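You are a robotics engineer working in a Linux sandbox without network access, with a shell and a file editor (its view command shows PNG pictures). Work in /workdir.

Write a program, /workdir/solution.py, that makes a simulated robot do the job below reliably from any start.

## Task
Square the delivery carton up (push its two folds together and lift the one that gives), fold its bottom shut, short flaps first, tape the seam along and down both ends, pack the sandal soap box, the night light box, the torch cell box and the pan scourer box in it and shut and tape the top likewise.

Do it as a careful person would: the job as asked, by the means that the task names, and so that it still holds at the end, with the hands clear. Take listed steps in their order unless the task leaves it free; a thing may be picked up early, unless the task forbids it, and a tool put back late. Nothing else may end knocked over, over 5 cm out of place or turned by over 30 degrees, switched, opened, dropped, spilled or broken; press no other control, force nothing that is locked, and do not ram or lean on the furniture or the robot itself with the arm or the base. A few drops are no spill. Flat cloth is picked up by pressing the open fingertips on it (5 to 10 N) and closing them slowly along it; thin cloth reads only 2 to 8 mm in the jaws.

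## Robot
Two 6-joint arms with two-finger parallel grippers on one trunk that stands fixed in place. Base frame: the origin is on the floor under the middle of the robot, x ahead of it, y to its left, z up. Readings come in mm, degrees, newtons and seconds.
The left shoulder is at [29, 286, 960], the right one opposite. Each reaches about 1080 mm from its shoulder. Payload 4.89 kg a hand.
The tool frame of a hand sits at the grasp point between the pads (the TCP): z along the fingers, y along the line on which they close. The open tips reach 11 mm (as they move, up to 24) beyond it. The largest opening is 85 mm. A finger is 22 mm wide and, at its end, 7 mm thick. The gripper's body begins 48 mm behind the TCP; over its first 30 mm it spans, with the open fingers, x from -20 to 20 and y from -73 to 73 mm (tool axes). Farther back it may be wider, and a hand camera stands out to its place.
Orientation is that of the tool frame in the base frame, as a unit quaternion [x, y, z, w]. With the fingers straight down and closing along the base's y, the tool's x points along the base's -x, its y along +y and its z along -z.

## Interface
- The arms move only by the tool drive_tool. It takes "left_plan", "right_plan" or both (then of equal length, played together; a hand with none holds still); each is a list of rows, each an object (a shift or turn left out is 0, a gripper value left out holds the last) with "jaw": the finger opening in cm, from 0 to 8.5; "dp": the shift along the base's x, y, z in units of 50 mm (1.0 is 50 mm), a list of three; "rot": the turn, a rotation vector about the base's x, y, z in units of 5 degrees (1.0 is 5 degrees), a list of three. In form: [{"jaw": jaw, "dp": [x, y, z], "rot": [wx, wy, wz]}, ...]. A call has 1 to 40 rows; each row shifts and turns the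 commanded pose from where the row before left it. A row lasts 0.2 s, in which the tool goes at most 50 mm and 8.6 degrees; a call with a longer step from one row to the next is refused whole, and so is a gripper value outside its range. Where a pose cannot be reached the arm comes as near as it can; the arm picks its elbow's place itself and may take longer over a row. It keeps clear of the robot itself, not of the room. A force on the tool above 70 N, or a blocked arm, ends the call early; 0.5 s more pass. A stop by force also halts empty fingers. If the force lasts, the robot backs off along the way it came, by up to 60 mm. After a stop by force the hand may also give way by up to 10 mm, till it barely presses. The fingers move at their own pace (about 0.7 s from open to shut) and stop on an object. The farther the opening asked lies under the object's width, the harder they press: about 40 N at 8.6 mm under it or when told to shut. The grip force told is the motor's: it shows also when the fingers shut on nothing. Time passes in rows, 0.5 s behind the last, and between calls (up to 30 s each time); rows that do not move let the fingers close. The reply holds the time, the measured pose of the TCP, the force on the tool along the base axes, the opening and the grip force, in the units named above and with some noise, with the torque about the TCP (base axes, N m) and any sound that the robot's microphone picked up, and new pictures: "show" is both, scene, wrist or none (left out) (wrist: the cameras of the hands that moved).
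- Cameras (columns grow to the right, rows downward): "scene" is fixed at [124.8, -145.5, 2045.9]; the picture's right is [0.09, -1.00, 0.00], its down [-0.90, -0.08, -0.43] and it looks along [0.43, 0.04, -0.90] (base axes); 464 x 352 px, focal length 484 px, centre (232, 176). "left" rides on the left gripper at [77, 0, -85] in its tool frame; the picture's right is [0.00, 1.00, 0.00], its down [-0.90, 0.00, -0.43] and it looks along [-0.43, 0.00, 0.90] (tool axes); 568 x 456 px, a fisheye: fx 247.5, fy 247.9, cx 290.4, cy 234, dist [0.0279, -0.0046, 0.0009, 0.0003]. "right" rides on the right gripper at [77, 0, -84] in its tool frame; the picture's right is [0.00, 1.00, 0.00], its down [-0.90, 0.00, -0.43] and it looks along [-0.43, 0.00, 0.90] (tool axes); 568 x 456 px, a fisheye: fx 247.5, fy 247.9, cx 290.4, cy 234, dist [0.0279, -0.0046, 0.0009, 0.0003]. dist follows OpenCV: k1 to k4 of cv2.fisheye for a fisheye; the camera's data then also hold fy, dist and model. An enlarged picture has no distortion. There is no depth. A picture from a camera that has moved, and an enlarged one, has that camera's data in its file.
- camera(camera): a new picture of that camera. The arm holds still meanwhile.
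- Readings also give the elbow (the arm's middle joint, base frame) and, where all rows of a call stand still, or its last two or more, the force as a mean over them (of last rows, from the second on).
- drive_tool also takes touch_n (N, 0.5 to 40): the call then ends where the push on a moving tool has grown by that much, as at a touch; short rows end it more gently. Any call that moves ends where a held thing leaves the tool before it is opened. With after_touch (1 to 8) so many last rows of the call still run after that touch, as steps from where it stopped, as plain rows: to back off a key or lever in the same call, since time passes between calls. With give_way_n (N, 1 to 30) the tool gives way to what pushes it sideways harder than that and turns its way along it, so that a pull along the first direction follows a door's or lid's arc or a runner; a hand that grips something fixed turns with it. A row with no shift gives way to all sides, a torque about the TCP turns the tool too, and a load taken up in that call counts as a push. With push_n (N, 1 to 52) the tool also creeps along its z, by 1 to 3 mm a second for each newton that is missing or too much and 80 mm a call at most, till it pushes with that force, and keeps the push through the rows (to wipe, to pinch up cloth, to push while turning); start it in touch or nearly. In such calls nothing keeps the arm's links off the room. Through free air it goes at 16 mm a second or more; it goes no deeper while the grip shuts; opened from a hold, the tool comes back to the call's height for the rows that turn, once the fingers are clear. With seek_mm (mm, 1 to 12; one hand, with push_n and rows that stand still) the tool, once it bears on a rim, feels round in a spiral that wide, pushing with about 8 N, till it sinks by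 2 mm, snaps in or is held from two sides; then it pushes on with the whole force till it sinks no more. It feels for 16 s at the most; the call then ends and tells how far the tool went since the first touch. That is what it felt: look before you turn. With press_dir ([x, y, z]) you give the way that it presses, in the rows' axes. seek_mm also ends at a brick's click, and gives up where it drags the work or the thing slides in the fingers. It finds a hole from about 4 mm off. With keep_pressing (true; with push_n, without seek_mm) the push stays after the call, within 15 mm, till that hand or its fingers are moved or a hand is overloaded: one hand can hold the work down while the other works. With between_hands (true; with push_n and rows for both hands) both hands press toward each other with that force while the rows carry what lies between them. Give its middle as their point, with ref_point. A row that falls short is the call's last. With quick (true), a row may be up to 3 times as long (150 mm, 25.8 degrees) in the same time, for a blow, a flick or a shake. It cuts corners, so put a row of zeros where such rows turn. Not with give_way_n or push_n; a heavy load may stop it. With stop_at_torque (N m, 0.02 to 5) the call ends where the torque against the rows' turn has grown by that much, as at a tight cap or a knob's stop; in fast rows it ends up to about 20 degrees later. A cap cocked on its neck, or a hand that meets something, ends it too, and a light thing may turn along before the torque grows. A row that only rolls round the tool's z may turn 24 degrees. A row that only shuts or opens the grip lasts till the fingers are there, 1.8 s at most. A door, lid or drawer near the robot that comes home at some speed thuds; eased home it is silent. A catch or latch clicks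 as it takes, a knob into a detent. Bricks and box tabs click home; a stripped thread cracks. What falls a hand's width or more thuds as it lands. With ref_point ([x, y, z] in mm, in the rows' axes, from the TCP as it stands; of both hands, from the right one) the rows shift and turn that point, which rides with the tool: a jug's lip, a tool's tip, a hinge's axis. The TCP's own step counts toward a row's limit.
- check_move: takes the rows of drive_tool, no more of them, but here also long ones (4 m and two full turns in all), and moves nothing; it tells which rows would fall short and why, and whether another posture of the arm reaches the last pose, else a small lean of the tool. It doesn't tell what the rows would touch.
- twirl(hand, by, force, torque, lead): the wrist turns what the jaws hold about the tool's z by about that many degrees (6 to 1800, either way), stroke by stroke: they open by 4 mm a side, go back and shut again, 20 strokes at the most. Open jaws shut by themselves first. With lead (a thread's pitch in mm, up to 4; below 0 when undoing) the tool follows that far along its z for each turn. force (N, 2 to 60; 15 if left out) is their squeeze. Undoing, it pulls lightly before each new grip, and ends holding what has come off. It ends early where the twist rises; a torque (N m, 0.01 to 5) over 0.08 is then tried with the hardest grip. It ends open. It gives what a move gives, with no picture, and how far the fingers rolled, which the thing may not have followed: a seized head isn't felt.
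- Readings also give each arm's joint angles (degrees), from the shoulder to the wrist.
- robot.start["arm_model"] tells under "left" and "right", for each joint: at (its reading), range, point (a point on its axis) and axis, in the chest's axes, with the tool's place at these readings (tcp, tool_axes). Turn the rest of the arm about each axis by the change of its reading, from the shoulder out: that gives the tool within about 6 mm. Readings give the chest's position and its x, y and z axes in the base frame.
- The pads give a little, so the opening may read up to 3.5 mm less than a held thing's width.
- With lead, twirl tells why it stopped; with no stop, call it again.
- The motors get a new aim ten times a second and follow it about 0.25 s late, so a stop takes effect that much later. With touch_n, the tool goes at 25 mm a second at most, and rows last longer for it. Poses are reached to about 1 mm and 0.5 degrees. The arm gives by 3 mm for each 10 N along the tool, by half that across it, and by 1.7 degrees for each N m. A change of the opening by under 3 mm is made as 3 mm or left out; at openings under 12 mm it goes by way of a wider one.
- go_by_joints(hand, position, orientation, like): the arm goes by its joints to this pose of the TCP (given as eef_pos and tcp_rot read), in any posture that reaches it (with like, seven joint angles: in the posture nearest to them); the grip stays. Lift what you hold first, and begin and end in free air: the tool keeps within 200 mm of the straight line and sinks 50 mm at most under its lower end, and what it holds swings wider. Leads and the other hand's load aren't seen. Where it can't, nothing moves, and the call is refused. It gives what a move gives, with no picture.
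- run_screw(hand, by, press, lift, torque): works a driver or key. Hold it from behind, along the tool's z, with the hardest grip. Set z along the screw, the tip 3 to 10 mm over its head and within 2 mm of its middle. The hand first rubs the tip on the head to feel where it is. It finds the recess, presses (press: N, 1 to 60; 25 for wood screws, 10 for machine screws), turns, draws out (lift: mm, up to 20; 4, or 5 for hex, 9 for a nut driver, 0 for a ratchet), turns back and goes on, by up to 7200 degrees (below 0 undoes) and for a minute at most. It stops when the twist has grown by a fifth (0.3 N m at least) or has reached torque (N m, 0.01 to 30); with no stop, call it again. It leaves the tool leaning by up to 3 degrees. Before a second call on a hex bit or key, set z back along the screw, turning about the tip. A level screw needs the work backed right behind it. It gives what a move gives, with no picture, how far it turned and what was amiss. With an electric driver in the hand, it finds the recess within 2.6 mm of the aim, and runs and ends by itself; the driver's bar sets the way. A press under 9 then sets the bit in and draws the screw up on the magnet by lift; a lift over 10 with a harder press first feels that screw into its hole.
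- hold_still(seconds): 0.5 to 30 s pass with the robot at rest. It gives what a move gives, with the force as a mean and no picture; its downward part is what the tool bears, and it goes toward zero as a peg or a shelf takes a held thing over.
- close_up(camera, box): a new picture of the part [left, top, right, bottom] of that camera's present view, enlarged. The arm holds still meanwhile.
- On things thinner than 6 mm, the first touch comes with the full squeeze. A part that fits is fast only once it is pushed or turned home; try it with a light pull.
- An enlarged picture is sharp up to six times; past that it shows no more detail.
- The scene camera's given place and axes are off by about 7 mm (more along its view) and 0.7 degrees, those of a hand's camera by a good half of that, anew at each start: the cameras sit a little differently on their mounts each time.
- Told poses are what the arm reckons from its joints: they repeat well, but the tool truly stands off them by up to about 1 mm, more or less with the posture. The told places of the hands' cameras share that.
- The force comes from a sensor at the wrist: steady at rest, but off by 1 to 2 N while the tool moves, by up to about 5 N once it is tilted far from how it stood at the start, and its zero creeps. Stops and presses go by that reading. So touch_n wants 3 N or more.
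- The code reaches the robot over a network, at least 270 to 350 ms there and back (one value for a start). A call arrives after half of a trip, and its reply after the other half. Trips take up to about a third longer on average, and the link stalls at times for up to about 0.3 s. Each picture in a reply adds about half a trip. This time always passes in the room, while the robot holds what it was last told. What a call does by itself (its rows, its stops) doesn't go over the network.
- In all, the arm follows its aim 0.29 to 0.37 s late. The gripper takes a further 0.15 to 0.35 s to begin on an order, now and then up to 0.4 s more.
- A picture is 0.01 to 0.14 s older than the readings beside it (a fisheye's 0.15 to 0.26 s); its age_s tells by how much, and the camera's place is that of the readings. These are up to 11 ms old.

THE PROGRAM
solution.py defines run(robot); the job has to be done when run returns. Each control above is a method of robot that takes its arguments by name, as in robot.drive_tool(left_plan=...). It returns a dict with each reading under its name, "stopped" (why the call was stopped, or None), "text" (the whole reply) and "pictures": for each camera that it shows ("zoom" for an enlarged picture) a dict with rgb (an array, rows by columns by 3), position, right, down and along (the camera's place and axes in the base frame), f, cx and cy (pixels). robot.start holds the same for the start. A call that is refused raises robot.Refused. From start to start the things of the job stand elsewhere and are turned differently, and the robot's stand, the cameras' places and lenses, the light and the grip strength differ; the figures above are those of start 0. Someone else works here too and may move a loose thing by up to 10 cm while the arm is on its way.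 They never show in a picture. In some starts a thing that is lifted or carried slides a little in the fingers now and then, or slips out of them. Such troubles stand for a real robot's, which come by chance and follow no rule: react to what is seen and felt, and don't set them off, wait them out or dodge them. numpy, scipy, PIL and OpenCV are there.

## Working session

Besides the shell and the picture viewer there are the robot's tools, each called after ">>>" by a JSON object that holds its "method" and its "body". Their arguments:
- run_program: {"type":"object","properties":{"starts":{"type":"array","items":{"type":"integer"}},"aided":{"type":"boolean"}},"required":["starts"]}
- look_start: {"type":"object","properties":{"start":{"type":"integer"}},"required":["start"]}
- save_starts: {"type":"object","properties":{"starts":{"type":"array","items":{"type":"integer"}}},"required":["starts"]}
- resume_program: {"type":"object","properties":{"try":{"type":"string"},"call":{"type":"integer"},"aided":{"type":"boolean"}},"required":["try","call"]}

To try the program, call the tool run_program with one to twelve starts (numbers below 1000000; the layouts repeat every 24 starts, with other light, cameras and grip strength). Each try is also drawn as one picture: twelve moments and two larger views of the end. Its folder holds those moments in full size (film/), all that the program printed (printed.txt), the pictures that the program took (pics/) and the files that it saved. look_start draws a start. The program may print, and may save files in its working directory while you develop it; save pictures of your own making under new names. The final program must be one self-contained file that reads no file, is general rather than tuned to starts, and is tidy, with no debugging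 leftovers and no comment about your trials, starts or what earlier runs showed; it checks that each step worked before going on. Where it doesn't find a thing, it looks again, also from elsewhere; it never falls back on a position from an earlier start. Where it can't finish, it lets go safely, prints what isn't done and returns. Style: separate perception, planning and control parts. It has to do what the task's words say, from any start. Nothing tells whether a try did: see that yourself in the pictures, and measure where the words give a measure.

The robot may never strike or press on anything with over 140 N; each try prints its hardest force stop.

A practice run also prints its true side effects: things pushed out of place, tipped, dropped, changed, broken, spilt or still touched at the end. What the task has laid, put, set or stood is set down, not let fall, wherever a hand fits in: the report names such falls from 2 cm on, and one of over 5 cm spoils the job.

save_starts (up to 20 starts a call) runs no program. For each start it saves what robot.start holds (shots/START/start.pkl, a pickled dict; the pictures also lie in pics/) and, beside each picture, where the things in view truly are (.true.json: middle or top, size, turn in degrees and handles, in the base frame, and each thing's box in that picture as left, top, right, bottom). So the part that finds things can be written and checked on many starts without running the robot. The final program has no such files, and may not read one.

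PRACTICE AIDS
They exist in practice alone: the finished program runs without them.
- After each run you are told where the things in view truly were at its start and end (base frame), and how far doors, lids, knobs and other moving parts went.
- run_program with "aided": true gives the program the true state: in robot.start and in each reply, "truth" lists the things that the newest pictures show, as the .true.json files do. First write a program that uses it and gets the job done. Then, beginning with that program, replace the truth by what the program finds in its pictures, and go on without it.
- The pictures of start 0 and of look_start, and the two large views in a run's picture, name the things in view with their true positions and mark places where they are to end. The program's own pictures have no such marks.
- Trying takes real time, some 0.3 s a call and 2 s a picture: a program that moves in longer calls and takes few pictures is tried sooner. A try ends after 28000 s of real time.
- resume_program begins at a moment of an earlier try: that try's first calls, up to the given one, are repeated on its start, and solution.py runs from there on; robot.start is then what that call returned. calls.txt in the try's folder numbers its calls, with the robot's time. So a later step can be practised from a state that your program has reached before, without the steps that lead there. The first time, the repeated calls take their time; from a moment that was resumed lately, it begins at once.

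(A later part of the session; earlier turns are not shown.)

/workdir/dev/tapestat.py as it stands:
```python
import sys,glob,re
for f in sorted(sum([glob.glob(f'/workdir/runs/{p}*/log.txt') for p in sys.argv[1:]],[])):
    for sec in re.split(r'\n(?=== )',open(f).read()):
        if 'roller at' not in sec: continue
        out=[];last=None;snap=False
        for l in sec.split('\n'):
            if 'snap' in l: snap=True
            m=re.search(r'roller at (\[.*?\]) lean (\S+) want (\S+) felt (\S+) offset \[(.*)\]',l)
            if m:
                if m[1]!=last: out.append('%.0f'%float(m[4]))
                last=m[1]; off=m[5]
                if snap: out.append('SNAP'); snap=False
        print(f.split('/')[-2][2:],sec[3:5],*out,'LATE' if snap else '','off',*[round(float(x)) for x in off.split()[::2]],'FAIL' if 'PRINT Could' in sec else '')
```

```bash
cd /workdir && sed -n 1,380p src/70_job.py
```

```text
# ======================================================================================
# The job
# ======================================================================================
SURVEY = [{"left": (560, 120, 1150, 180), "right": (560, -440, 1150, 180)},
          {"left": (580, 0, 1090, 90), "right": (580, -340, 1090, 270)},
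          {"left": (580, 0, 1090, 250), "right": (580, -360, 1090, 110)}]
WORK_YAWS = np.arange(-100, -19, 10)
Hold = namedtuple("Hold", "thing grip")
TRIES = 4


class NoPlace(Failed):
    """A thing cannot be brought to any place that suits what is to be done."""


class Worker:
    """Looking, travelling and approaching: what all steps of the job have in common."""

    def __init__(self, robot):
        self.arms, self.scene = Arms(robot), Scene()
        self.cameras = {name: Camera() for name in (*HANDS, "scene")}
        self.held, self.fallen = {}, None
        self.reserved = {}  # places that are kept free for the gun
        self.failures = 0  # of the step in hand

    @property
    def wanted_room(self):
        return 6 + 8 * self.failures

    def space(self, handled=None):
        kept = [] if handled is self.scene.gun else self.reserved.values()
        return Space(self.scene, handled, [apply(planar(place, self.scene.height), solid) for place in kept for solid in GUN_BULK])

    def look(self, cameras):
        return [View(self.arms.picture(name), self.cameras[name]) for name in cameras]

    def glance_round(self, thing, views):
        """Whether views of a thing show that one of its neighbours has been moved."""
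        scene, in_hand = self.scene, [hold.thing for hold in self.held.values()]
        return scene.glance([other for other in (scene.gun, scene.tray, *scene.boxes)
                             if other.place is not None and other not in (thing, *in_hand)], views)

    def take(self, hand, thing, grip):
        self.held[hand] = Hold(thing, grip)
        self.arms.carrying.add(hand)

    def check_hold(self, hand):
        if not self.arms.grips(hand):
            raise Failed(f"the {self.held[hand].thing.name} has slipped out")

    def forget_hold(self, hand):
        del self.held[hand]
        self.arms.carrying.discard(hand)

    def release(self, hand, jaw):
        self.forget_hold(hand)
        self.arms.set_jaws(**{hand: jaw})

    def note_fall(self):
        """What has left the fingers lies somewhere under the hand now."""
        self.arms.wait(1)
        for hand, (thing, grip) in list(self.held.items()):
            if not self.arms.grips(hand):
                self.forget_hold(hand)
                self.fallen, thing.place = thing, place_of(self.arms.measured(hand) @ np.linalg.inv(grip))

    def travel(self, goals, jaws=None, keep=()):
        """Bring hands through free air to their goals. A hand with none goes to rest, unless it is to `keep` still."""
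        arms = self.arms
        goals = {**REST, **{hand: arms.aim[hand] for hand in keep}, **goals}
        jaws = {hand: jaw for hand, jaw in (jaws or {}).items() if hand not in self.held}
        widest = {hand: max(jaws.get(hand, 0), min(arms.width(hand), 85)) for hand in HANDS}
        loads = {hand: load_of(hold.thing.balls, hold.grip) for hand, hold in self.held.items()}
        way = Space(self.scene, absent=[hold.thing for hold in self.held.values()]).route(arms.aim, goals, widest, loads, keep)
        arms.jaw.update(jaws)
        arms.glide(way, 36 if self.held else 48)
        arms.forget_aims([hand for hand in HANDS if hand not in keep])

    def survey_views(self, offset=0 * Z):
        """Pictures of the whole table, from above all that stands on it."""
        arms, views = self.arms, []
        for stations in SURVEY:
            goals = {hand: pose_of(station[:3] + offset, heading(station[3]), -Z) for hand, station in stations.items()}
            if self.scene.table.place is None:
                arms.glide(overhead_way(arms.aim, goals), 48)
            else:
                self.travel(goals, dict(left=85, right=85))
            views += self.look(HANDS)
        return views

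    def view_from(self, distance, **lookouts):
        """Pictures taken by hands, each of its own point and from one of its azimuths."""
        space, goals = self.space(), {}
        for hand, (target, azimuths) in lookouts.items():
            plan, margin = space.best(lookout_options(hand, target, distance, azimuths), np.eye(4), self.arms.aim)
            if margin > 5:
                goals[hand] = plan.phases["hover"][hand][0]
                space.idle[hand] = arm_body(hand, goals[hand], 85)
        self.travel(goals, dict(left=85, right=85))
        return self.look(goals)

    def inspect(self, thing):
        """Find a thing anew, from farther and farther off. Returns how far it has moved."""
        scene, views = self.scene, []
        hands = HANDS if thing is scene.carton else ["right" if thing is scene.gun else "left"]
        hands = [hand for hand in hands if hand not in self.held]
        target = apply(scene.pose(thing), np.vstack(thing.solids())).mean(0)
        for distance, azimuths in ((330, (135, 110, 160, 80)), (430, (80, 110, 50, 160))):
            views += self.view_from(distance, **{hand: (target, -SIDES[hand] * np.array(azimuths)) for hand in hands})
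            if len(views) > (thing is scene.carton):
                shifted = scene.follow(thing, views)
                if shifted is not None:
                    self.glance_round(thing, views)
                    return shifted
        if not scene.discover(thing, self.survey_views()):
            raise Failed(f"the {thing.name} is not to be seen")
        return math.inf

    def seek_fallen(self):
        """Find what has fallen, looking first from the side on which the carton does not hide it."""
        scene, thing, views = self.scene, self.fallen, []
        if thing is scene.gun:
            scene.spot_gun(self.survey_views())
        spot = scene.pose(thing)[:3, 3]
        away = math.degrees(math.atan2(*(thing.place - scene.carton.place)[1::-1]))
        for distance, bearings in ((380, (60, 85, 30, 110)), (480, (110, 80, 140, 170))):
            sides = away + np.outer((1, -1), bearings) * np.sign(cosd(away))
            views += self.view_from(distance, left=(spot, sides[0]), right=(spot, sides[1]))
            found = len(views) > 1 and scene.rediscover(thing, views)
            if found:
                break
        if thing in scene.boxes and scene.over_carton(thing):
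            thing.place = None
        elif not found and not scene.rediscover(thing, self.survey_views()):
            raise Failed(f"the {thing.name} has fallen out of sight")
        self.fallen = None

    def choose(self, thing, options):
        """The best of the options; where the step keeps going wrong, a different one."""
        plan, margin = self.space(thing).best(options, self.scene.pose(thing), self.arms.aim, 10 * max(self.failures - 1, 0))
        if margin < -6:
            raise Failed(f"there is no room to work on the {thing.name}")
        return plan

    def approach(self, thing, options):
        """Hover over a thing and make sure that it is still there. `options` makes the manoeuvres to choose from."""
        trusted = False
        for _ in range(5):
            plan = self.choose(thing, options())
            self.travel({hand: poses[0] for hand, poses in plan.phases["hover"].items()}, plan.jaws)
            views = self.look(plan.phases["hover"])
            shifted = 0 if trusted else self.scene.confirm(thing, views)
            if shifted is None:
                trusted = self.inspect(thing) < UNMOVED
            elif shifted <= UNMOVED and not self.glance_round(thing, views):
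                again = self.choose(thing, options())
                if all(rows_between(poses[0], self.arms.aim[hand], 25) < 1 for hand, poses in again.phases["hover"].items()):
                    return again
                return plan
        raise Failed(f"the {thing.name} does not keep still")

    def find_place(self, thing, places, solids, wishes, gap, way_there, least=3):
        """The best place for a thing to which one of the manoeuvres `way_there(target)` can bring it.

        A wish is a list of steps that are to be done there, with `least` room; a later wish is a humbler one.
        """
        space, pose = self.space(thing), self.scene.pose(thing)
        for steps in wishes:
            enough, passable = (max(least, 3), -2 * self.failures) if steps is wishes[-1] else (max(least, SCANT), 5)
            for place, margin in itertools.islice(space.ranked_places(places, solids, steps, gap), 60):
                target = self.scene.way_to(thing, place)
                if margin > enough and space.best(way_there(target), pose)[1] > passable:
                    return place
        raise NoPlace(f"there is no place to work on the {thing.name}")

    def back_off(self):
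        """Raise the hands clear of whatever they were at, as far as the shelf lets them."""
        arms = self.arms
        arms.forget_aims()
        if self.scene.table.place is None:
            return
        overhead = Space(self.scene, absent=[thing for thing in self.scene.things() if thing is not self.scene.table])
        for height in (20, 40, 60):
            lifts = {}
            for (hand, aim), way in itertools.product(arms.aim.items(), (Z, Z - X)):
                if aim[2, 3] < 1150 and overhead.margin(arm_body(hand, shift(height * way) @ aim, 85), touching=True) > 0:
                    lifts.setdefault(hand, height * way)
            if lifts:
                with contextlib.suppress(Failed):
                    arms.nudge(15, touch=30, **lifts)


class Job(Worker):
    def __init__(self, robot):
        super().__init__(robot)
        self.troubles = (Failed, ValueError, robot.Refused)
        self.middle = LYING  # the height of the middle of the carton's walls
        self.bend = 0  # how many times the short flaps have been bent on this end of the carton
        self.strip_laid = False  # and not looked at yet
        self.gun_home = None  # where the gun belongs while it is parked elsewhere

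    @property
    def rim(self):
        return self.middle + HALF_WALL

    def steps(self):
        def shutting(end):
            return [(f"fold the {end} shut", self.shut_flaps), (f"tape the {end}", self.tape_seam)]

        return [("find the things", self.find_things), ("make the tape gun ready", self.ready_gun),
                ("square the carton up", self.square_up), ("stand the carton up", self.stand_up), *shutting("bottom"),
                ("lay the carton on its side", self.lay_down), ("set the carton on its bottom", self.set_upright),
                ("open the top", self.splay_flaps),
                *[(f"pack the {box.name}", functools.partial(self.pack, box)) for box in self.scene.boxes],
                *shutting("top"), ("put the tape gun back", self.return_gun), ("clear the hands", lambda: self.travel({}))]

    # ---- finding ----
    def find_things(self):
        scene, views = self.scene, []
        drawn_in = {hand: X * min(0, 560 - aim[0, 3]) for hand, aim in self.arms.aim.items()}  # from under the shelf
        self.arms.move({hand: moved(aim[None], drawn_in[hand], drawn_in[hand] + Z * (1150 - aim[2, 3]))
                        for hand, aim in self.arms.aim.items()}, 30)
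        for offset in (0 * Z, -80 * Y + 60 * Z, -90 * X + 90 * Y):
            scene.table.place = None
            views += self.survey_views(offset)
            views += self.look(["scene"])
            missing = scene.survey(views)
            if not missing:
                break
        else:
            raise Failed("not to be seen: " + ", ".join(thing.name for thing in missing))
        on_table = scene.room_on_table(apply(scene.pose(scene.carton), FEELING_SPOTS)) > 40
        plan = self.choose(scene.carton, feeling_options(FEELING_SPOTS[on_table]))
        (hand, ready), = plan.phases["ready"].items()
        self.travel({hand: plan.phases["hover"][hand][0]}, plan.jaws)
        self.arms.move({hand: ready}, 20, settle=2)
        if not self.arms.nudge(2, touch=4, **{hand: -45 * Z}):
            raise Failed("the table is not where it seemed to be")
        self.arms.wait(0.5)
        scene.correct_height(self.arms.measured(hand)[2, 3] - tip_length(60), views)
        self.arms.move(plan.phases["hover"])

    # ---- squaring ----
    def make_room(self):
        """Slide the flat carton to where it can be squared and then lifted, if it does not lie there already."""
        arms, scene, carton = self.arms, self.scene, self.scene.carton
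        squaring_step, lifting_steps = [squaring_options(FLAT)], carrying_steps(LYING, shift(25 * X), LYING, 0)

        def room(steps):
            return self.space(carton).room_for(steps, scene.pose(carton))

        def options(target):
            return self.space(carton).paired(dragging_steps(target), scene.pose(carton))

        gun_aside = False
        for _ in range(5):
            wishes = [steps for steps in (squaring_step + lifting_steps, squaring_step) if room(steps) <= self.wanted_room]
            if not wishes:
                return
            places = places_near(carton.place, 180, 20, np.arange(-130, -29, 10), FLAT_MIDDLE)
            try:
                place = self.find_place(carton, places, carton.solids(), wishes, 10, options, room(wishes[-1]) + 5)
            except NoPlace:
                if room(squaring_step) > 0 or gun_aside:
                    return
                self.park_gun(100)
                gun_aside = True
                continue
            plan = self.approach(carton, lambda: options(scene.way_to(carton, place)))
            unloaded = {hand: arms.force(hand) for hand in HANDS}
            arms.move({hand: poses[:1] for hand, poses in plan.phases["press"].items()})
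            arms.move(plan.phases["press"], 3, settle=2)
            sunk = {hand: arms.press_down(hand, 7, unloaded[hand]) for hand in HANDS}
            arms.move({hand: shift(-sunk[hand] * Z) @ poses for hand, poses in plan.phases["drag"].items()}, 7)
            arms.move(plan.phases["leave"])
            carton.place = place
            self.inspect(carton)
        raise Failed("the flat carton does not slide")

    def square_up(self):
        arms, carton = self.arms, self.scene.carton
        if len(carton.form):
            self.inspect(carton)
        angle = carton.form[0] if len(carton.form) else FLAT
        if angle < STILL_FLAT:
            self.make_room()
        plan = self.approach(carton, lambda: squaring_options(angle))
        if arms.move(plan.phases["ready"], 12, touch=15):
            raise Failed("a hand met something beside the carton")
        carton.become([("card", tube_shape)], [90], [20], others=[[FLAT], [30], [60]])
        arms.move(plan.phases["squeeze"], 4)
        if arms.move(plan.phases["lift"], 6, touch=30):
            raise Failed("neither fold gives")
        arms.move(plan.phases["let go"], 15)
        arms.move(plan.phases["bend"], 7)
        arms.wait(20)
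        arms.move(plan.phases["leave"], 12)
        corner = np.linalg.inv(self.scene.pose(carton)) @ plan.phases["lift"]["left"][-1] @ [-11, 0, tip_length(60), 1]
        carton.place = carton.place + (corner[0] + 117) * heading(carton.place[2])
        self.inspect(carton)
        if abs(carton.form[0] - 90) > 5:
            raise Failed("the carton does not stay square")

    # ---- turning the carton ----
    def bring(self, steps, later=()):
        """Move the carton, if need be, to where these steps can be done, and if possible the later ones too."""
        carton = self.scene.carton
        room = self.space(carton).room_for(steps, self.scene.pose(carton))
        if room < self.wanted_room:
            with contextlib.suppress(NoPlace):
                self.carry(0, self.middle, carton.solids(), [[*later, *steps], steps][not later:], room + 5)
                self.inspect(carton)

    def turn_carton(self, turns, middle, solids, wishes):
        """Give the carton a quarter turn that leaves its walls' middle at the height `middle`, unless that is done."""
        if self.middle == middle:
            return
        with contextlib.suppress(NoPlace):  # a fallen gun that cannot be reached yet may be once the carton is turned
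            self.fetch_gun()
        try:
            self.carry(turns, middle, solids, wishes)
        except NoPlace:
            self.bring(carrying_steps(self.middle, np.eye(4), middle, turns))
            self.carry(turns, middle, solids, wishes)

    def carry(self, turns, middle, solids, wishes, least=3, aside=0):
        """Clamp the carton between the hands, turn it and set it down at the best place for what follows.

        Of equally good places, that is the nearest to where it stands, shifted by `aside`.
        """
        arms, scene, carton = self.arms, self.scene, self.scene.carton

        def options(target):
            return self.space(carton).paired(carrying_steps(self.middle, target, middle, turns), scene.pose(carton))

        places = places_near(carton.place + aside, 250, 25, WORK_YAWS)
        wishes = [steps + landing_steps(middle, turns) for steps in wishes]
        place = self.find_place(carton, places, solids, wishes, 25, options, least)
        plan = self.approach(carton, lambda: options(scene.way_to(carton, place)))

        def squeeze():
            return (arms.force("right") - arms.force("left") - unloaded) @ unit(difference(*arms.aim.values())[0]) / 2

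        if arms.move({hand: poses[:1] for hand, poses in plan.phases["near"].items()}, touch=12, settle=2):
            raise Failed("a hand met something beside the carton")
        unloaded = arms.force("right") - arms.force("left")
        arms.move(plan.phases["near"], 6)
        arms.move(plan.phases["squeeze"], 2, settle=2)
        if squeeze() < 8:
            arms.move({hand: poses[::-1] for hand, poses in plan.phases["near"].items()}, 8)
            raise Failed("the hands have no hold on the carton")
        for half in (slice(7), slice(7, None)):
            arms.move({hand: poses[half] for hand, poses in plan.phases["carry"].items()}, 14)
            if squeeze() < 4:
                raise Failed("the carton has slipped from the hands")
            carton.place, carton.views, self.middle = place, [], middle  # past halfway, it would land like that if it fell
        arms.move(plan.phases["lower"], 8)
        arms.move(plan.phases["release"], 5)
        arms.move(plan.phases["leave"])

    def stand_up(self):
        folding, taping = folding_steps(RIM_ON_FLAPS), taping_steps(RIM_ON_FLAPS)
        self.turn_carton(1, ON_FLAPS, standing_shape(RIM_ON_FLAPS, 0, 0, 0, 0), [taping + folding, folding, []])
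        self.expect_flaps(0, 0)

    def lay_down(self):
        self.turn_carton(-1, LYING, lying_shape(1), [carrying_steps(LYING, np.eye(4), ON_BOTTOM, -1), []])
        self.scene.carton.become([("card", lying_shape(1))])
        self.inspect(self.scene.carton)

    def set_upright(self):
        if self.gun_home is not None:
            self.reserved["home"] = self.gun_home
        packing = [splaying_options(RIM_ON_BOTTOM)] + self.packing_steps(self.scene.boxes) + folding_steps(RIM_ON_BOTTOM)
        self.turn_carton(-1, ON_BOTTOM, standing_shape(RIM_ON_BOTTOM, 0, 0, -25, -25), [taping_steps(RIM_ON_BOTTOM) + packing, packing, []])
        self.bend = 0
        self.expect_flaps(0, 0)

    # ---- the flaps ----
    def assume_flaps(self, short, long):
```

```bash
cd /workdir && sed -n 380,729p src/70_job.py
```

```text
    def assume_flaps(self, short, long):
        self.scene.carton.become([("card", functools.partial(standing_shape, self.rim))], [short, short, long, long], [4, 4, 8, 8])

    def expect_flaps(self, short, long):
        """Look at the standing carton, whose flaps should be near these angles. Returns the long flaps' angles."""
        self.assume_flaps(short, long)
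        self.inspect(self.scene.carton)
        return self.scene.carton.form[2:]

    def splay_flaps(self):
        self.bring([splaying_options(self.rim)], self.packing_steps(self.scene.boxes))
        plan = self.approach(self.scene.carton, lambda: splaying_options(self.rim))
        if self.arms.move(plan.phases["ready"], 15, touch=12) or self.arms.move(plan.phases["bend"], 6, touch=20):
            raise Failed("the long flaps do not give")
        self.arms.wait(4)
        self.arms.move(plan.phases["leave"], 20)
        if self.expect_flaps(0, -24).max() > -12:
            raise Failed("the long flaps have sprung back")

    def shut_flaps(self):
        arms, carton = self.arms, self.scene.carton
        self.bring(folding_steps(self.rim), taping_steps(self.rim))
        long = carton.form[2:].mean()
        plan = self.approach(carton, lambda: short_folding_options(self.rim, min(153 + 3 * self.bend, 160)))
        self.bend += 1
        if arms.move(plan.phases["ready"], 15, touch=12) or arms.move(plan.phases["fold"], 8, touch=25):
            raise Failed("the short flaps do not give")
        arms.move(plan.phases["bend"], 5, touch=16)
        arms.wait(min(12 * self.bend, 30))
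        arms.move(plan.phases["leave"], 20)
        self.expect_flaps(90, long)

        plan = self.approach(carton, lambda: long_folding_options(self.rim))
        if arms.move(plan.phases["ready"], 15, touch=12) or arms.move(plan.phases["begin"], 8, touch=18):
            arms.move({hand: poses[::-1] for hand, poses in plan.phases["ready"].items()}, 15)
            raise Failed("the short flaps are in the long ones' way")
        arms.move(plan.phases["fold"], 6, touch=25)
        arms.wait(8)
        arms.move(plan.phases["leave"], 20)
        if self.expect_flaps(90, 53).min() < 35:
            raise Failed("the long flaps have sprung back")

    # ---- the tape gun ----
    def grip_gun(self, options):
        arms, gun = self.arms, self.scene.gun
        plan = self.approach(gun, options)
        if arms.move(plan.phases["reach"], 12, touch=12):
            raise Failed("the fingers met something by the tape gun")
        arms.set_jaws(right=0)
        if not 15 < arms.width("right") < 26 + 8 * sind(gun.roll):
            arms.set_jaws(right=50)
            raise Failed("the fingers missed the tape gun's handle")
        self.take("right", gun, np.linalg.inv(self.scene.pose(gun)) @ arms.aim["right"])
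        self.reserved.setdefault("rest", gun.place)
        return plan

    def pick_gun(self):
        plan = self.grip_gun(lambda: gun_handling_options([TAPING_GRIP]))
        self.arms.move(plan.phases["lift"], 15, settle=2)
        self.check_gun()

    def see_gun(self):
        """See how the gun sits in the fingers now. Returns its grip, or None."""
        self.check_hold("right")
        grip = gun_in_hand(self.look(["right"]), self.arms.measured("right"), self.held["right"].grip)
        if grip is not None:
            self.take("right", self.scene.gun, grip)
        return grip

    def check_gun(self):
        if self.see_gun() is None:
            raise Failed("the tape gun sits askew in the fingers")
        return self.held["right"].grip

    def put_gun(self):
        """Lay the gun down where it was taken from."""
        arms, gun, place = self.arms, self.scene.gun, self.reserved["rest"]
        frame = planar(place, self.scene.height)
        self.travel(dict(right=shift(110 * Z) @ frame @ self.held["right"].grip))
        self.see_gun()
        down = frame @ self.held["right"].grip
        arms.move(dict(right=moved(down[None], 110 * Z, 25 * Z)), 20, settle=2)
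        arms.move(dict(right=moved(down[None], -4 * Z)), 2.5, touch=4)
        gun.place, gun.views = np.array(place), []
        del self.reserved["rest"]
        self.release("right", 50)
        arms.nudge(20, right=90 * Z - 25 * heading(place[2]))

    def fetch_gun(self):
        """Bring a gun that has fallen back to where it lay, the right way up."""
        scene, gun = self.scene, self.scene.gun
        if "rest" not in self.reserved:
            return
        rest = self.reserved["rest"]
        if rows_between(np.eye(4), scene.way_to(gun, rest), 30) < 1 and not gun.roll:
            del self.reserved["rest"]
            return
        fit_for_rest = [grip for grip in FETCHING_GRIPS if self.room_at_gun([grip], rest) > 0] or [TAPING_GRIP]
        grips = FETCHING_GRIPS if gun.roll else fit_for_rest
        apart = (scene.carton.place - gun.place) * (X + Y)
        if self.room_at_gun(grips, gun.place) < 3 and np.linalg.norm(apart) < 300:
            with contextlib.suppress(NoPlace):
                self.carry(0, self.middle, scene.carton.solids(), [[]], aside=350 * unit(apart) - apart)
                self.inspect(scene.carton)
                self.inspect(gun)
        if self.room_at_gun(grips, gun.place) < 3:
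            self.free_gun(grips, 15)
        plan = self.grip_gun(lambda: gun_handling_options(grips))
        self.arms.move(plan.phases["lift"], 8, settle=2)
        if gun.roll:
            self.spin_gun(fit_for_rest)
        self.put_gun()

    def spin_gun(self, new_grips):
        arms, gun = self.arms, self.scene.gun
        grip = GUN_AXES[0] @ np.linalg.inv(GUN_AXES[gun.roll]) @ self.held["right"].grip
        plan, margin = self.space(gun).best(gun_spinning_options(grip, gun.roll, new_grips), np.eye(4), arms.aim)
        if margin < -6:
            raise Failed("there is no room to turn the tape gun over")
        self.travel({hand: poses[0] for hand, poses in plan.phases["hover"].items()}, plan.jaws)
        frame = arms.aim["right"] @ np.linalg.inv(grip)
        self.hand_over(plan.phases["reach"], "right", frame)
        arms.move(plan.phases["stand back"], 15)
        arms.move(plan.phases["spin"], 20, settle=2)
        gun.lie(0)
        self.hand_over(plan.phases["take"], "left", frame)
        arms.move(plan.phases["leave"], 15)

    def hand_over(self, reach, giver, frame):
        """The other hand takes the gun, whose frame is `frame`."""
        taker, = reach
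        self.arms.move(reach, 5, settle=2)
        self.arms.set_jaws(**{taker: 0})
        if not self.arms.grips(taker):
            self.arms.set_jaws(**{taker: 50})
            raise Failed("the fingers missed the tape gun's handle")
        self.release(giver, 50)
        self.take(taker, self.scene.gun, np.linalg.inv(frame) @ self.arms.aim[taker])

    def slide_gun(self, place):
        gun = self.scene.gun
        plan = self.grip_gun(lambda: gun_sliding_options(gun.bulk, self.scene.way_to(gun, place)))
        if self.arms.move(plan.phases["slide"], 5, touch=15):
            raise Failed("the tape gun does not slide")
        gun.place, gun.views = np.array(place), []
        self.release("right", 50)
        self.arms.move(plan.phases["leave"], 20)

    def free_gun(self, grips, gap):
        """Slide the gun to where the arm can take it with one of these grips and it lies `gap` clear of everything."""
        gun = self.scene.gun
        places = places_near(gun.place, 240, 20, gun.place[2] + np.arange(-45, 46, 15))
        sliding = functools.partial(gun_sliding_options, gun.bulk)
        self.slide_gun(self.find_place(gun, places, gun.bulk, [[gun_handling_options(grips)]], gap, sliding))

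    def park_gun(self, gap):
        self.free_gun([TAPING_GRIP], gap)
        former = self.reserved.pop("rest")
        if self.gun_home is None:
            self.gun_home = former

    def room_at_gun(self, grips, place):
        return self.space(self.scene.gun).room_for([gun_handling_options(grips)], planar(place, self.scene.height))

    def ready_gun(self):
        self.fetch_gun()
        if self.room_at_gun([TAPING_GRIP], self.scene.gun.place) < 3:
            self.park_gun(35)

    def return_gun(self):
        self.fetch_gun()
        if self.gun_home is not None:
            self.slide_gun(self.gun_home)
            self.reserved.clear()
            self.gun_home = None

    # ---- taping ----
    def tape_seam(self):
        if not self.strip_laid:
            self.ready_gun()
            self.bring(taping_steps(self.rim))
            unloaded_at_end = self.read_force_at_last_lean() - GUN_WEIGHT * Z
            self.pick_gun()
            self.strip_laid = self.lay_tape(unloaded_at_end) or self.failures > 0
            self.put_gun()
        if not self.strip_laid:
            raise Failed("the tape may not stick all along")
        bare = self.untaped_stretches()
        self.strip_laid = False
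        if bare:
            raise Failed("the tape is missing on " + " and ".join(bare))

    def untaped_stretches(self):
        carton = self.scene.carton
        ends = apply(self.scene.pose(carton), grid((-HALF_LENGTH, HALF_LENGTH), [0], [self.rim]))
        azimuths = carton.place[2] + np.array([0, -20, 20, -40, 40])
        views = self.view_from(290, left=(ends[0], azimuths + 180), right=(ends[1], azimuths))
        if self.scene.follow(carton, views) is None:
            self.inspect(carton)
        return untaped(views, self.scene.pose(carton), self.rim)

    def read_force_at_last_lean(self):
        """The force sensor's zero depends on how the hand is tilted."""
        over = gun_poses(roller_track(self.rim)["over"], TAPING_GRIP)[0]
        self.travel(dict(right=shift(60 * Z) @ self.scene.pose(self.scene.carton) @ over))
        self.arms.wait(0.6)
        return self.arms.force("right")

    def lay_tape(self, unloaded_at_end):
        """Returns whether the roller kept pressing, and the tape stayed whole, all the way."""
        arms, carton, track = self.arms, self.scene.carton, roller_track(self.rim)
        grip = self.held["right"].grip
        self.approach(carton, lambda: tape_start_options(self.rim, grip))
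        grip = self.check_gun()
        plan = self.choose(carton, tape_start_options(self.rim, grip))
        frame, unloaded = self.scene.pose(carton), arms.force("left")
        arms.move(plan.phases["hold"], 10, settle=2)
        arms.press_down("left", 22, unloaded)
        arms.move(plan.phases["ready"], 15, settle=4)
        roller = Roller(arms, frame, grip, (arms.force("right"), unloaded_at_end))
        arms.sounds = ""
        roller.roll(track["press"])
        forces = [roller.roll(track[leg]) for leg in ("up", "onto", "near third")]
        arms.move(plan.phases["let go"], 15)
        self.assume_flaps(90, 90)
        self.travel({}, keep=["right"])
        forces += [roller.roll(track[leg]) for leg in ("middle third", "far third")]

        plan = self.choose(carton, tape_end_options(self.rim, grip))
        self.travel(dict(left=plan.phases["hover"]["left"][0]), plan.jaws, keep=["right"])
        unloaded = arms.force("left")
        arms.move(plan.phases["hold"], 10, settle=2)
        arms.press_down("left", 25, unloaded)
        roller.roll(track["over"], 4)
        forces += [roller.roll(track[leg], 4) for leg in ("half down", "down")]
        whole, arms.sounds = "snap" not in arms.sounds, ""
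        for tip in CUT_TIPS:
            if "snap" not in arms.sounds:
                roller.roll(track["cut", tip], correct=False)
        arms.nudge(6, right=-25 * frame[:3, 0])
        arms.move(plan.phases["away"], 15)
        arms.move(plan.phases["let go"], 15)
        return whole and min(forces) > 4

    # ---- packing ----
    def picking_hands(self, box):
        margins = {hand: self.space(box).best(picking_options(box.goods, hand), self.scene.pose(box))[1] for hand in HANDS}
        return [hand for hand in HANDS if margins[hand] > min(5, max(margins.values()) - 3)]

    def packing_steps(self, boxes):
        placing = [placing_options(box.goods, self.picking_hands(box)) for box in boxes if box.place is not None]
        return placing + [pushing_options(box.goods) for box in boxes if box.material is TORCH_CELLS]

    def pack(self, box):
        self.bring(self.packing_steps([box]), self.packing_steps(self.scene.boxes))
        if box.place is not None:
            self.place_box(box, self.pick_box(box))
        if box.material is TORCH_CELLS:
            self.push_box(box)
        self.inspect(self.scene.carton)

    def pick_box(self, box):
        """Returns the hand that took it."""
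        arms, goods = self.arms, box.goods
        hand, = self.choose(self.scene.carton, placing_options(goods, self.picking_hands(box))).jaws
        plan = self.approach(box, lambda: picking_options(goods, hand))
        if arms.move(plan.phases["reach"], 10, touch=8):
            raise Failed(f"the fingers met something by the {box.name}")
        arms.set_jaws(**{hand: goods.size[1] - 5})
        if not arms.grips(hand):
            arms.set_jaws(**plan.jaws)
            raise Failed(f"the fingers missed the {box.name}")
        self.take(hand, box, box_grip(goods))
        arms.move(plan.phases["lift"], 15)
        return hand

    def place_box(self, box, hand):
        arms = self.arms
        plan = self.approach(self.scene.carton, lambda: placing_options(box.goods, [hand]))
        self.check_hold(hand)
        if arms.move(plan.phases["enter"], 12, touch=6):
            raise Failed(f"the {box.name} does not go in")
        arms.move(plan.phases["lower"], 3, touch=4)
        if arms.aim[hand][2, 3] - plan.phases["lower"][hand][-1, 2, 3] > 17 and not self.failures:
            raise Failed(f"the {box.name} does not go all the way down")
        box.place = None
        self.release(hand, plan.jaws[hand])
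        arms.move(plan.phases["leave"], 20)

    def push_box(self, box):
        plan = self.approach(self.scene.carton, lambda: pushing_options(box.goods))
        if not self.arms.move(plan.phases["enter"], 12, touch=6):
            self.arms.move(plan.phases["push"], 4, touch=8)
            self.arms.move(plan.phases["leave"], 20)
        elif self.failures < TRIES - 1:
            raise Failed(f"the {box.name} is not where it was put")
        else:
            self.arms.move(plan.phases["hover"], 20)

    # ---- when a step goes wrong ----
    def put_back(self):
        """Return what the hands hold to where it was taken from."""
        for hand, hold in list(self.held.items()):
            if hold.thing is self.scene.gun and hand == "right":
                self.put_gun()
            else:
                self.travel({hand: shift(120 * Z) @ self.scene.pose(hold.thing) @ hold.grip})
                self.set_down(hand)

    def set_down(self, hand):
        """Lower what a hand holds until it rests on something, and let go."""
        arms = self.arms
        arms.nudge(5, touch=5, **{hand: Z * (self.scene.height - arms.aim[hand][2, 3])})
        self.release(hand, min(arms.width(hand) + 18, 85))
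        arms.nudge(20, **{hand: 100 * Z})

    def attempt(self, name, step):
        """Do a step, beginning anew with empty hands where it goes wrong. Returns whether it is done."""
        for failures in range(TRIES):
            self.failures = failures
            try:
                if failures:
                    self.note_fall()
                    self.back_off()
                    self.put_back()
                if self.fallen:
                    self.seek_fallen()
                step()
                return True
            except self.troubles as trouble:
                print(f"Could not {name}: {trouble}")
        return False

    def give_up(self):
        """Leave all things set down and the hands clear, as far as that can be done."""
        for step in (self.note_fall, self.back_off, self.put_back, lambda: [self.set_down(hand) for hand in list(self.held)],
                     self.return_gun, lambda: self.travel({})):
            with contextlib.suppress(*self.troubles):
                step()


def run(robot):
    job = Job(robot)
    steps = job.steps()
    for done, (name, step) in enumerate(steps):
        if not job.attempt(name, step):
            job.give_up()
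            print("Not done:", "; ".join(name for name, _ in steps[done:]))
            return
    print("The carton is packed and taped.")
```

```bash
cd /workdir && grep -c leant runs/047_*/log.txt; grep -h leant runs/047_*/log.txt | cut -c1-200 | head; cat dev/lowstat.py | head -30; python3 dev/lowstat.py 047 2>&1 | tail -15; python3 dev/tapestat.py 047 2>&1 | tail -30
```

```text
runs/047_start50/log.txt:0
runs/047_start51/log.txt:0
runs/047_start58/log.txt:0
runs/047_start59/log.txt:0
runs/047_start60/log.txt:0
runs/047_start61/log.txt:0
runs/047_start63/log.txt:0
runs/047_start64/log.txt:0
runs/047_start65/log.txt:0
runs/047_start67/log.txt:0
runs/047_start68/log.txt:0
runs/047_start70/log.txt:0
import sys,glob,re
for r in sorted(glob.glob(f'/workdir/runs/{sys.argv[1]}_*')):
    L=open(r+'/log.txt').read().split('\n'); out=[]; name=''; flaps=''
    for a,b in zip(L,L[1:]):
        if a.startswith('=='): name=a.split()[4][:5]
        if 'confirm' in a and a.count('[')==2: flaps=' '.join(f'{float(x):.0f}' for x in a.split('[')[2].strip(' ]').split()[2:])
        if 'place_box' in a and ('release' in b or 'PRINT' in b):
            m=re.search(r'([LR])\[([^\]]*)\] F\[([^\]]*)\]',a); out.append(f"{name} {m[1]}{float(m[2].split()[2]):.0f}{'*' if 'stopped' in a else ''} F{m[3].split()[2]} ({flaps})")
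    print(r[-2:],' | '.join(out))
50 torch L779* F-2.8 (-22 -21) | sanda L783* F-1.9 (-22 -20) | night L793* F0.3 (-23 -19) | pan L822 F-0.4 (-24 -19)
51 torch L780 F-1.3 (-22 -22) | sanda L785* F0.8 (-23 -21) | night L793* F1. (-23 -20) | pan L823 F0.2 (-24 -21)
58 torch L780 F0. (-21 -23) | sanda L780* F1.4 (-20 -24) | night L787 F-0.1 (-20 -24) | pan L822 F0.4 (-20 -24)
59 torch R787* F-2.1 (-23 -19) | sanda L780 F-0.2 (-24 -18) | night R787 F1.4 (-23 -18) | pan R822 F-0.1 (-24 -19)
60 torch L779 F-0.7 (-22 -19) | sanda L781 F0.9 (-22 -20) | night L786 F-0.3 (-22 -20) | pan L822 F0.3 (-22 -20)
61 torch L780 F1.3 (-22 -20) | sanda L780 F-0.4 (-23 -20) | night L788* F-1. (-24 -18) | pan L822 F-0.2 (-23 -18)
63 torch L784* F-2.6 (-21 -24) | sanda L780 F-1.8 (-22 -23) | night L789* F-1.2 (-21 -24) | pan L825* F0.7 (-21 -23)
64 
65 torch L780* F-1.1 (-20 -23) | sanda L780 F1.5 (-20 -24) | night L790* F-0.7 (-19 -23) | pan L821 F0.7 (-20 -22)
67 torch R778 F-1.1 (-22 -20) | sanda R780 F0.7 (-22 -20) | night R786 F1.2 (-22 -20) | pan R822 F0.4 (-22 -19)
68 torch L779 F-0.9 (-19 -24) | sanda L780 F-1.5 (-19 -25) | night L789* F-1.2 (-19 -24) | pan L822 F0.1 (-19 -24)
70 torch R780 F-2.1 (-23 -20) | sanda L780* F-0.1 (-23 -20) | night L788* F-1.2 (-23 -20) | pan L822 F0. (-22 -20)
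7_start50 5  5 6 11 17 8 7 10 9 8 SNAP  off -8 0 
7_start50 14 5 8 15 13 10 6 10 10 9 SNAP  off -5 0 
7_start51 5  5 6 14 16 8 7 6 6 7 SNAP 7 8 9 9  off 4 1 FAIL
7_start51 5  5 6 17 10 8 6 6 26 SNAP 8 SNAP 7 7 9 9  off 1 0 
7_start58 5  6 6 14 12 6 6 9 8 8 SNAP  off -4 -1 
7_start58 14 6 6 19 14 6 5 76 7 9 SNAP  off -6 2 
7_start59 5  6 7 11 13 9 7 10 8 8 SNAP  off -4 -1 
7_start60 5  4 5 11 15 8 6 8 8 8 SNAP  off -6 -2 
7_start60 14 4 7 9 15 8 6 10 9 9 SNAP  off -6 -3 
7_start61 5  6 6 16 13 7 4 9 8 7 SNAP  off -4 -1 
7_start61 14 6 6 14 14 7 5 10 9 9 SNAP  off -5 -2 
7_start63 5  5 6 14 14 8 6 8 8 7 SNAP  off -7 0 
7_start63 14 6 7 10 16 7 6 10 10 9 SNAP  off -5 -2 FAIL
7_start65 5  6 6 14 15 7 7 7 8 7 SNAP  off -1 0 
7_start65 14 6 6 12 14 7 7 8 7 8 SNAP  off -4 -1 
7_start67 5  5 7 9 15 8 8 8 7 9 SNAP  off -4 -1 
7_start67 14 5 6 10 14 9 7 11 10 9 SNAP  off -6 -2 
7_start68 5  6 6 14 16 8 4 9 9 8 SNAP  off -4 -2 
7_start68 14 6 6 13 15 8 7 10 9 10 SNAP  off -5 0 
7_start70 5  6 7 11 13 10 7 9 9 8 SNAP  off -2 0 
7_start70 14 6 6 9 16 7 7 10 8 8 SNAP  off -5 -2 
```

```bash
cd /workdir && cat src/60_control.py; cat dev/tail.py
```

```text
# ======================================================================================
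# Control: the arms' moves
# ======================================================================================
def rows_between(a, b, step):
    """How many rows of at most `step` mm, and a turn to match, lead from one pose to another."""
    move, rotvec = difference(a, b)
    return max(np.linalg.norm(move) / step, np.linalg.norm(rotvec) / np.clip(step / 4, 3, 8.2))


class Arms:
    """Drives both tools along lists of poses and keeps the latest readings."""

    def __init__(self, robot):
        self.robot, self.reply = robot, robot.start
        self.aim = {hand: self.measured(hand) for hand in HANDS}
        self.jaw = {hand: 85.0 for hand in HANDS}
        self.carrying = set()
        self.sounds = ""

    def measured(self, hand):
        pose = shift(self.reply[f"{hand}_eef_pos"])
        pose[:3, :3] = Rotation.from_quat(self.reply[f"{hand}_tcp_rot"]).as_matrix()
        return pose

    def force(self, hand):
        return np.array(self.reply[f"{hand}_ft_force"], float)

    def width(self, hand):
        return self.reply[f"{hand}_width"]

    def grips(self, hand):
        return self.reply[f"{hand}_finger_force"] > 5 and self.width(hand) > 12

    def picture(self, camera):
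        return self.robot.camera(camera=camera)["pictures"][camera]

    def wait(self, seconds):
        self.reply = self.robot.hold_still(seconds=seconds)

    def set_jaws(self, **jaws):
        self.jaw.update(jaws)
        self.move({hand: self.aim[hand][None] for hand in jaws}, settle=2)

    def nudge(self, step=10, touch=None, **shifts):
        return self.move({hand: moved(self.aim[hand][None], by) for hand, by in shifts.items()}, step, touch, settle=2)

    def move(self, paths, step=25, touch=None, settle=0):
        """Take the hands through their poses, in step with each other. Returns whether a touch ended it."""
        rows, goal_of_row = {hand: [] for hand in paths}, []
        for k in range(max(map(len, paths.values()))):
            goals = {hand: path[min(k, len(path) - 1)] for hand, path in paths.items()}
            count = max(1, math.ceil(max(rows_between(self.aim[hand], goals[hand], step) for hand in paths)))
            for hand, goal in goals.items():
                move, rotvec = difference(self.aim[hand], goal)
                rows[hand] += [self._row(hand, move / count, rotvec / count)] * count
            self.aim.update(goals)
            goal_of_row += [k] * count
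        for hand in paths:
            rows[hand] += [self._row(hand, 0 * Z, 0 * Z)] * settle
        goal_of_row += goal_of_row[-1:] * settle
        for first in range(0, len(goal_of_row), 40):
            stop = self._drive({hand: plan[first:first + 40] for hand, plan in rows.items()}, touch)
            if stop and "held thing left" in stop:
                row, hand = re.search(r"row (\d+) \((\w+) hand", stop).groups()
                if hand in self.carrying:
                    raise Failed(f"what the {hand} hand held has slipped out")
                k = goal_of_row[min(first + int(row), len(goal_of_row)) - 1]
                return self.move({hand: path[min(k, len(path) - 1):] for hand, path in paths.items()}, step, touch, settle)
            if stop and touch and "changed by" in stop:
                return True
            if stop:
                raise Failed(stop)
        for hand in paths:
            if rows_between(self.aim[hand], self.measured(hand), 30) > 1:
                self.forget_aims()
                raise Failed(f"the {hand} hand did not get where it was sent")
        return False

    def glide(self, paths, step):
        """Follow a dense way through free air in as few rows as its speed allows."""
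        kept, last = [], 0
        for k in range(1, len(paths["left"])):
            if k - 1 > last and max(rows_between(path[last], path[k], step) for path in paths.values()) > 1:
                last = k - 1
                kept.append(last)
        self.move({hand: path[kept + [-1]] for hand, path in paths.items()}, step, settle=2)

    def forget_aims(self, hands=HANDS):
        """Go on from where the tools are, as the robot does after a stop."""
        self.aim.update({hand: self.measured(hand) for hand in hands})

    def press_down(self, hand, force, unloaded):
        """Lower a hand until it presses with about `force`; `unloaded` is the reading in free air. Returns how far it went."""
        top = self.aim[hand][2, 3]
        for _ in range(8):
            missing = force - (self.force(hand) - unloaded)[2]
            if missing < 3:
                return top - self.aim[hand][2, 3]
            self.nudge(3, **{hand: -Z * min(missing / 3, 5)})
        raise Failed(f"the {hand} hand finds nothing firm to press on")

    def _row(self, hand, move, rotvec):
        return {"jaw": float(self.jaw[hand]) / 10, "dp": (move / 50).tolist(), "rot": (rotvec / 5).tolist()}

    def _drive(self, rows, touch):
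        options = {"touch_n": touch} if touch else {}
        self.reply = self.robot.drive_tool(**{f"{hand}_plan": plan for hand, plan in rows.items()}, **options)
        self.sounds += " ".join(re.findall(r"heard:.*", self.reply["text"]))
        stop = self.reply["stopped"] or " ".join(re.findall(r".*out of reach.*", self.reply["text"]))
        if stop:
            self.forget_aims()
        return stop


class Roller:
    """Rolls the gun along legs of its track, pressed on with a steady force.

    The arm is a spring, much softer across the gun than along it, so the roller is sent that much too deep.
    What the force readings show to be amiss is kept as an offset for the legs that follow.
    """
    GIVE_ALONG, GIVE_ACROSS, SAG = 0.45, 1.5, 5.0

    def __init__(self, arms, frame, grip, unloaded):
        """`unloaded` holds the force readings in free air at the first and at the last lean."""
        self.arms, self.frame, self.grip, self.unloaded = arms, frame, grip, unloaded
        self.offset = np.zeros(3)

    def _drive(self, leg, step):
        """Returns the force at the leg's end, and by how much the arm gives there for each newton."""
        along = leaning(leg.leans - 10, X)
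        across = np.cross(-Y, along)
        give = sum(softness * axis * dot(axis, leg.normals)[:, None]
                   for softness, axis in ((self.GIVE_ALONG, along), (self.GIVE_ACROSS, across)))
        sag = self.SAG * across * (sind(leg.leans) - sind(START_LEAN))
        poses = gun_poses(leg._replace(points=leg.points + self.offset - leg.forces * give + sag), self.grip)
        self.arms.move(dict(right=self.frame @ poses), step, settle=3)
        share = (leg.leans[-1, 0] - START_LEAN) / (END_LEAN - START_LEAN)
        load = (self.arms.force("right") - (1 - share) * self.unloaded[0] - share * self.unloaded[1]) @ self.frame[:3, :3]
        normal = leg.normals[-1]
        lodged = max(abs(load @ np.cross(Y, normal)) - 5, 0)  # a roller that drags behind a step must be eased too
        return load @ normal + 2 * lodged, give[-1] @ normal

    def roll(self, leg, step=6, correct=True):
        """Roll one leg and, at its end, set the force right. Returns the force with which it arrived."""
        felt, give = self._drive(leg, step)
        on_arrival = felt
        for _ in range(6 * correct):
            excess = felt - leg.forces[-1, 0]
            if abs(excess) < 0.15 * leg.forces[-1, 0]:
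                break
            self.offset += leg.normals[-1] * np.clip(0.8 * excess * give, -5, 5)
            if np.linalg.norm(self.offset) > 22 or self.arms.width("right") > 27:
                raise Failed("the roller does not meet the carton where it should")
            felt, give = self._drive(Leg(*(part[-1:] for part in leg)), 3)
        return on_arrival




# ---------------- DEV TAIL ----------------
import json, time, traceback, pickle
np.set_printoptions(precision=1, suppress=True, linewidth=220)
RESUME = None
STOP_AFTER = None
_print = print
_log = None
def log(*a):
    global _log
    if _log is None: _log = open('log.txt', 'w')
    _log.write(' '.join(str(x) for x in a) + '\n'); _log.flush()
def print(*a):
    log('PRINT', *a); _print(*[str(x)[:160] for x in a])
class Proxy:
    def __init__(s, r):
        s.r, s.start, s.Refused, s.n, s.t, s.truth = r, r.start, r.Refused, (RESUME or {}).get('call', 0), 0, {}
    def __getattr__(s, name):
        def call(**kw):
            st = [f.name for f in traceback.extract_stack()[:-1]]
            where = [f for f in traceback.extract_stack()[:-1] if f.name not in ('move', '_drive', 'nudge', 'glide', 'picture', 'look', '<listcomp>', 'set_jaws', 'wait', 'roll', 'press_down')][-1]
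            try: rep = getattr(s.r, name)(**kw)
            except s.Refused as e:
                log('  REFUSED', name, e); raise
            s.n += 1
            for t in rep.get('truth') or []: s.truth[t['name']] = t
            if name in ('camera', 'close_up'):
                log(f'  {s.n} cam {kw["camera"]}'); return rep
            s.t = rep['time_s']
            hands = [h for h in HANDS if f'{h}_plan' in kw] or HANDS
            n = len(kw.get('left_plan') or kw.get('right_plan') or [])
            heard = re.findall(r'heard:.*', rep['text']) + re.findall(r'.*leant.*', rep['text'])
            log(f'  {s.n} t{s.t:.0f} {where.name}:{where.lineno} r{n}', *[f"{h[0].upper()}{np.array(rep[h + '_eef_pos'])} F{np.array(rep[h + '_ft_force'])} w{rep[h + '_width']:.0f}/{rep[h + '_finger_force']:.0f}" for h in hands], *heard, (rep['stopped'] or '')[:70], *re.findall(r'out of reach.*', rep['text']))
            if heard or rep['stopped']: open('texts.txt', 'a').write(f'--- {s.n} {[k for k in rep if not k.startswith(HANDS)]}\n{rep["text"]}\n')
            return rep
        return call
TN = {'carton': 'delivery carton', 'tape gun': 'red tape gun', 'tray': 'picking tray', 'leaflet': 'carton leaflet'}
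def _truth(name):
    t = ROBOT.truth.get(TN.get(name, name))
    if t is None: return ''
    return 'TRUE %s' % np.array([*(t['handles'][0] if name == 'tape gun' else t.get('centre', t.get('top'))), t['yaw']])
def _wrap(cls, name, after):
    old = getattr(cls, name)
    def new(self, *a, **k):
        r = old(self, *a, **k); after(self, r, *a); return r
    setattr(cls, name, new)
_wrap(Scene, '_locate', lambda s, r, th, v: log(f'    locate {th.name} {r[0].values} share {r[0].share:.2f} moved {r[1]:.1f} spread {r[0].spread}', _truth(th.name)))
_wrap(Scene, 'confirm', lambda s, r, th, v: log(f'    confirm {r} {th.place} {th.form}'))
_wrap(Scene, 'discover', lambda s, r, th, *a: log(f'    discover {th.name} {r} {th.place}', _truth(th.name)))
_wrap(Scene, 'correct_height', lambda s, r, *a: log(f'    height {s.height:.1f}', *[f'\n      {t.name} {t.place} {_truth(t.name)}' for t in s.things()]))
_wrap(Worker, 'find_place', lambda s, r, th, *a: log(f'    place for {th.name} {r}'))
_wrap(Roller, '_drive', lambda s, r, leg, *a: log(f'      roller at {leg[0][-1]} lean {leg[2][-1, 0]:.0f} want {leg[3][-1, 0]} felt {r[0]:.1f} offset {s.offset}'))
_gih = gun_in_hand
def gun_in_hand(views, tool, grip):
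    g = _gih(views, tool, grip)
    log('    in hand gun', None if g is None else difference(grip, g))
    t = ROBOT.truth.get('red tape gun')
    if t and g is not None: log('      handle seen', (tool @ np.linalg.inv(g) @ [0, 0, GUN_HEIGHT, 1])[:3], 'true', t['handles'][0])
    return g
_wrap(Scene, 'rediscover', lambda s, r, th, *a: log(f'    rediscover {th.name} {r} {th.place}', th.roll, getattr(th, 'goods', ''), _truth(th.name)))
_wrap(Scene, 'glance', lambda s, r, things, *a: r and log('    GLANCE', *[f'{t.name} {t.place} {_truth(t.name)}' for t in things]))
def _kind(c):
    sh = c.parts[0][1]
    return 'tube' if sh is tube_shape else 'standing' if callable(sh) else 'flat' if len(sh) == 8 else 'lying'
def _state(job):
    sc = job.scene; L = lambda v: None if v is None else np.asarray(v).tolist()
    return dict(order=2, call=ROBOT.n, height=sc.height, table=L(sc.table.place), kind=_kind(sc.carton),
                things=[[L(t.place), L(t.form), L(t.play)] for t in (sc.carton, sc.gun, sc.tray, sc.leaflet, *sc.boxes)],
                cams={k: [L(c.mount), L(c.table_hue)] for k, c in job.cameras.items()}, jaw=job.arms.jaw, aim={h: L(a) for h, a in job.arms.aim.items()},
                reserved={k: L(v) for k, v in job.reserved.items()}, home=L(job.gun_home),
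                attrs={k: v for k, v in vars(job).items() if isinstance(v, (int, float, str, bool))})
def _table(t):
    if len(t) == 3: return np.array(t)
    P, half = map(np.array, t)
    if half[0] > half[1]: P, half = P @ turn(-90 * Z), half[::-1]
    return place_of(P @ shift((min(half[0], 700 - half[0]) - 350) * X))
def _restore(job, S):
    sc = job.scene; sc.height = S['height']; sc.table.place = _table(S['table']); vars(job).update(S['attrs'])
    sc.carton.parts = [('card', {'tube': tube_shape, 'standing': functools.partial(standing_shape, job.rim), 'flat': tube_shape(FLAT), 'lying': lying_shape(1)}[S['kind']])]
    if 'order' not in S: S['things'][5:7] = S['things'][6:4:-1]
    for t, (p, f, pl) in zip((sc.carton, sc.gun, sc.tray, sc.leaflet, *sc.boxes), S['things']):
        t.place, t.form, t.play = None if p is None else np.array(p), np.array(f), np.array(pl)
    for k, (m, h) in S['cams'].items(): job.cameras[k].mount, job.cameras[k].table_hue = np.array(m), np.array(h)
    job.gun_home = None if S.get('home') is None else np.array(S['home'])
    job.arms.jaw.update(S['jaw']); job.reserved = {k: np.array(v) for k, v in S['reserved'].items()}
class Done(Exception): pass
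_steps = Job.steps
def _dev_steps(job):
    states, out = {}, []
    if RESUME: _restore(job, RESUME)
    def wrapped(k, name, step):
        def go():
            states.setdefault(k, _state(job)); json.dump(states, open('state.json', 'w'))
            if STOP_AFTER is not None and k > STOP_AFTER: raise Done
            log(f'== {k} {name} (call {ROBOT.n}, t {ROBOT.t:.0f})')
            step()
        return go
    return [(n, wrapped(k, n, s)) for k, (n, s) in enumerate(_steps(job))][RESUME['step'] if RESUME else 0:]
Job.steps = _dev_steps
_run = run
def run(robot):
    global ROBOT
    ROBOT = Proxy(robot)
    try: _run(ROBOT)
    except Done: log('STOPPED')
    except Exception: log(traceback.format_exc()); _print('CRASH', traceback.format_exc()[-300:])
```

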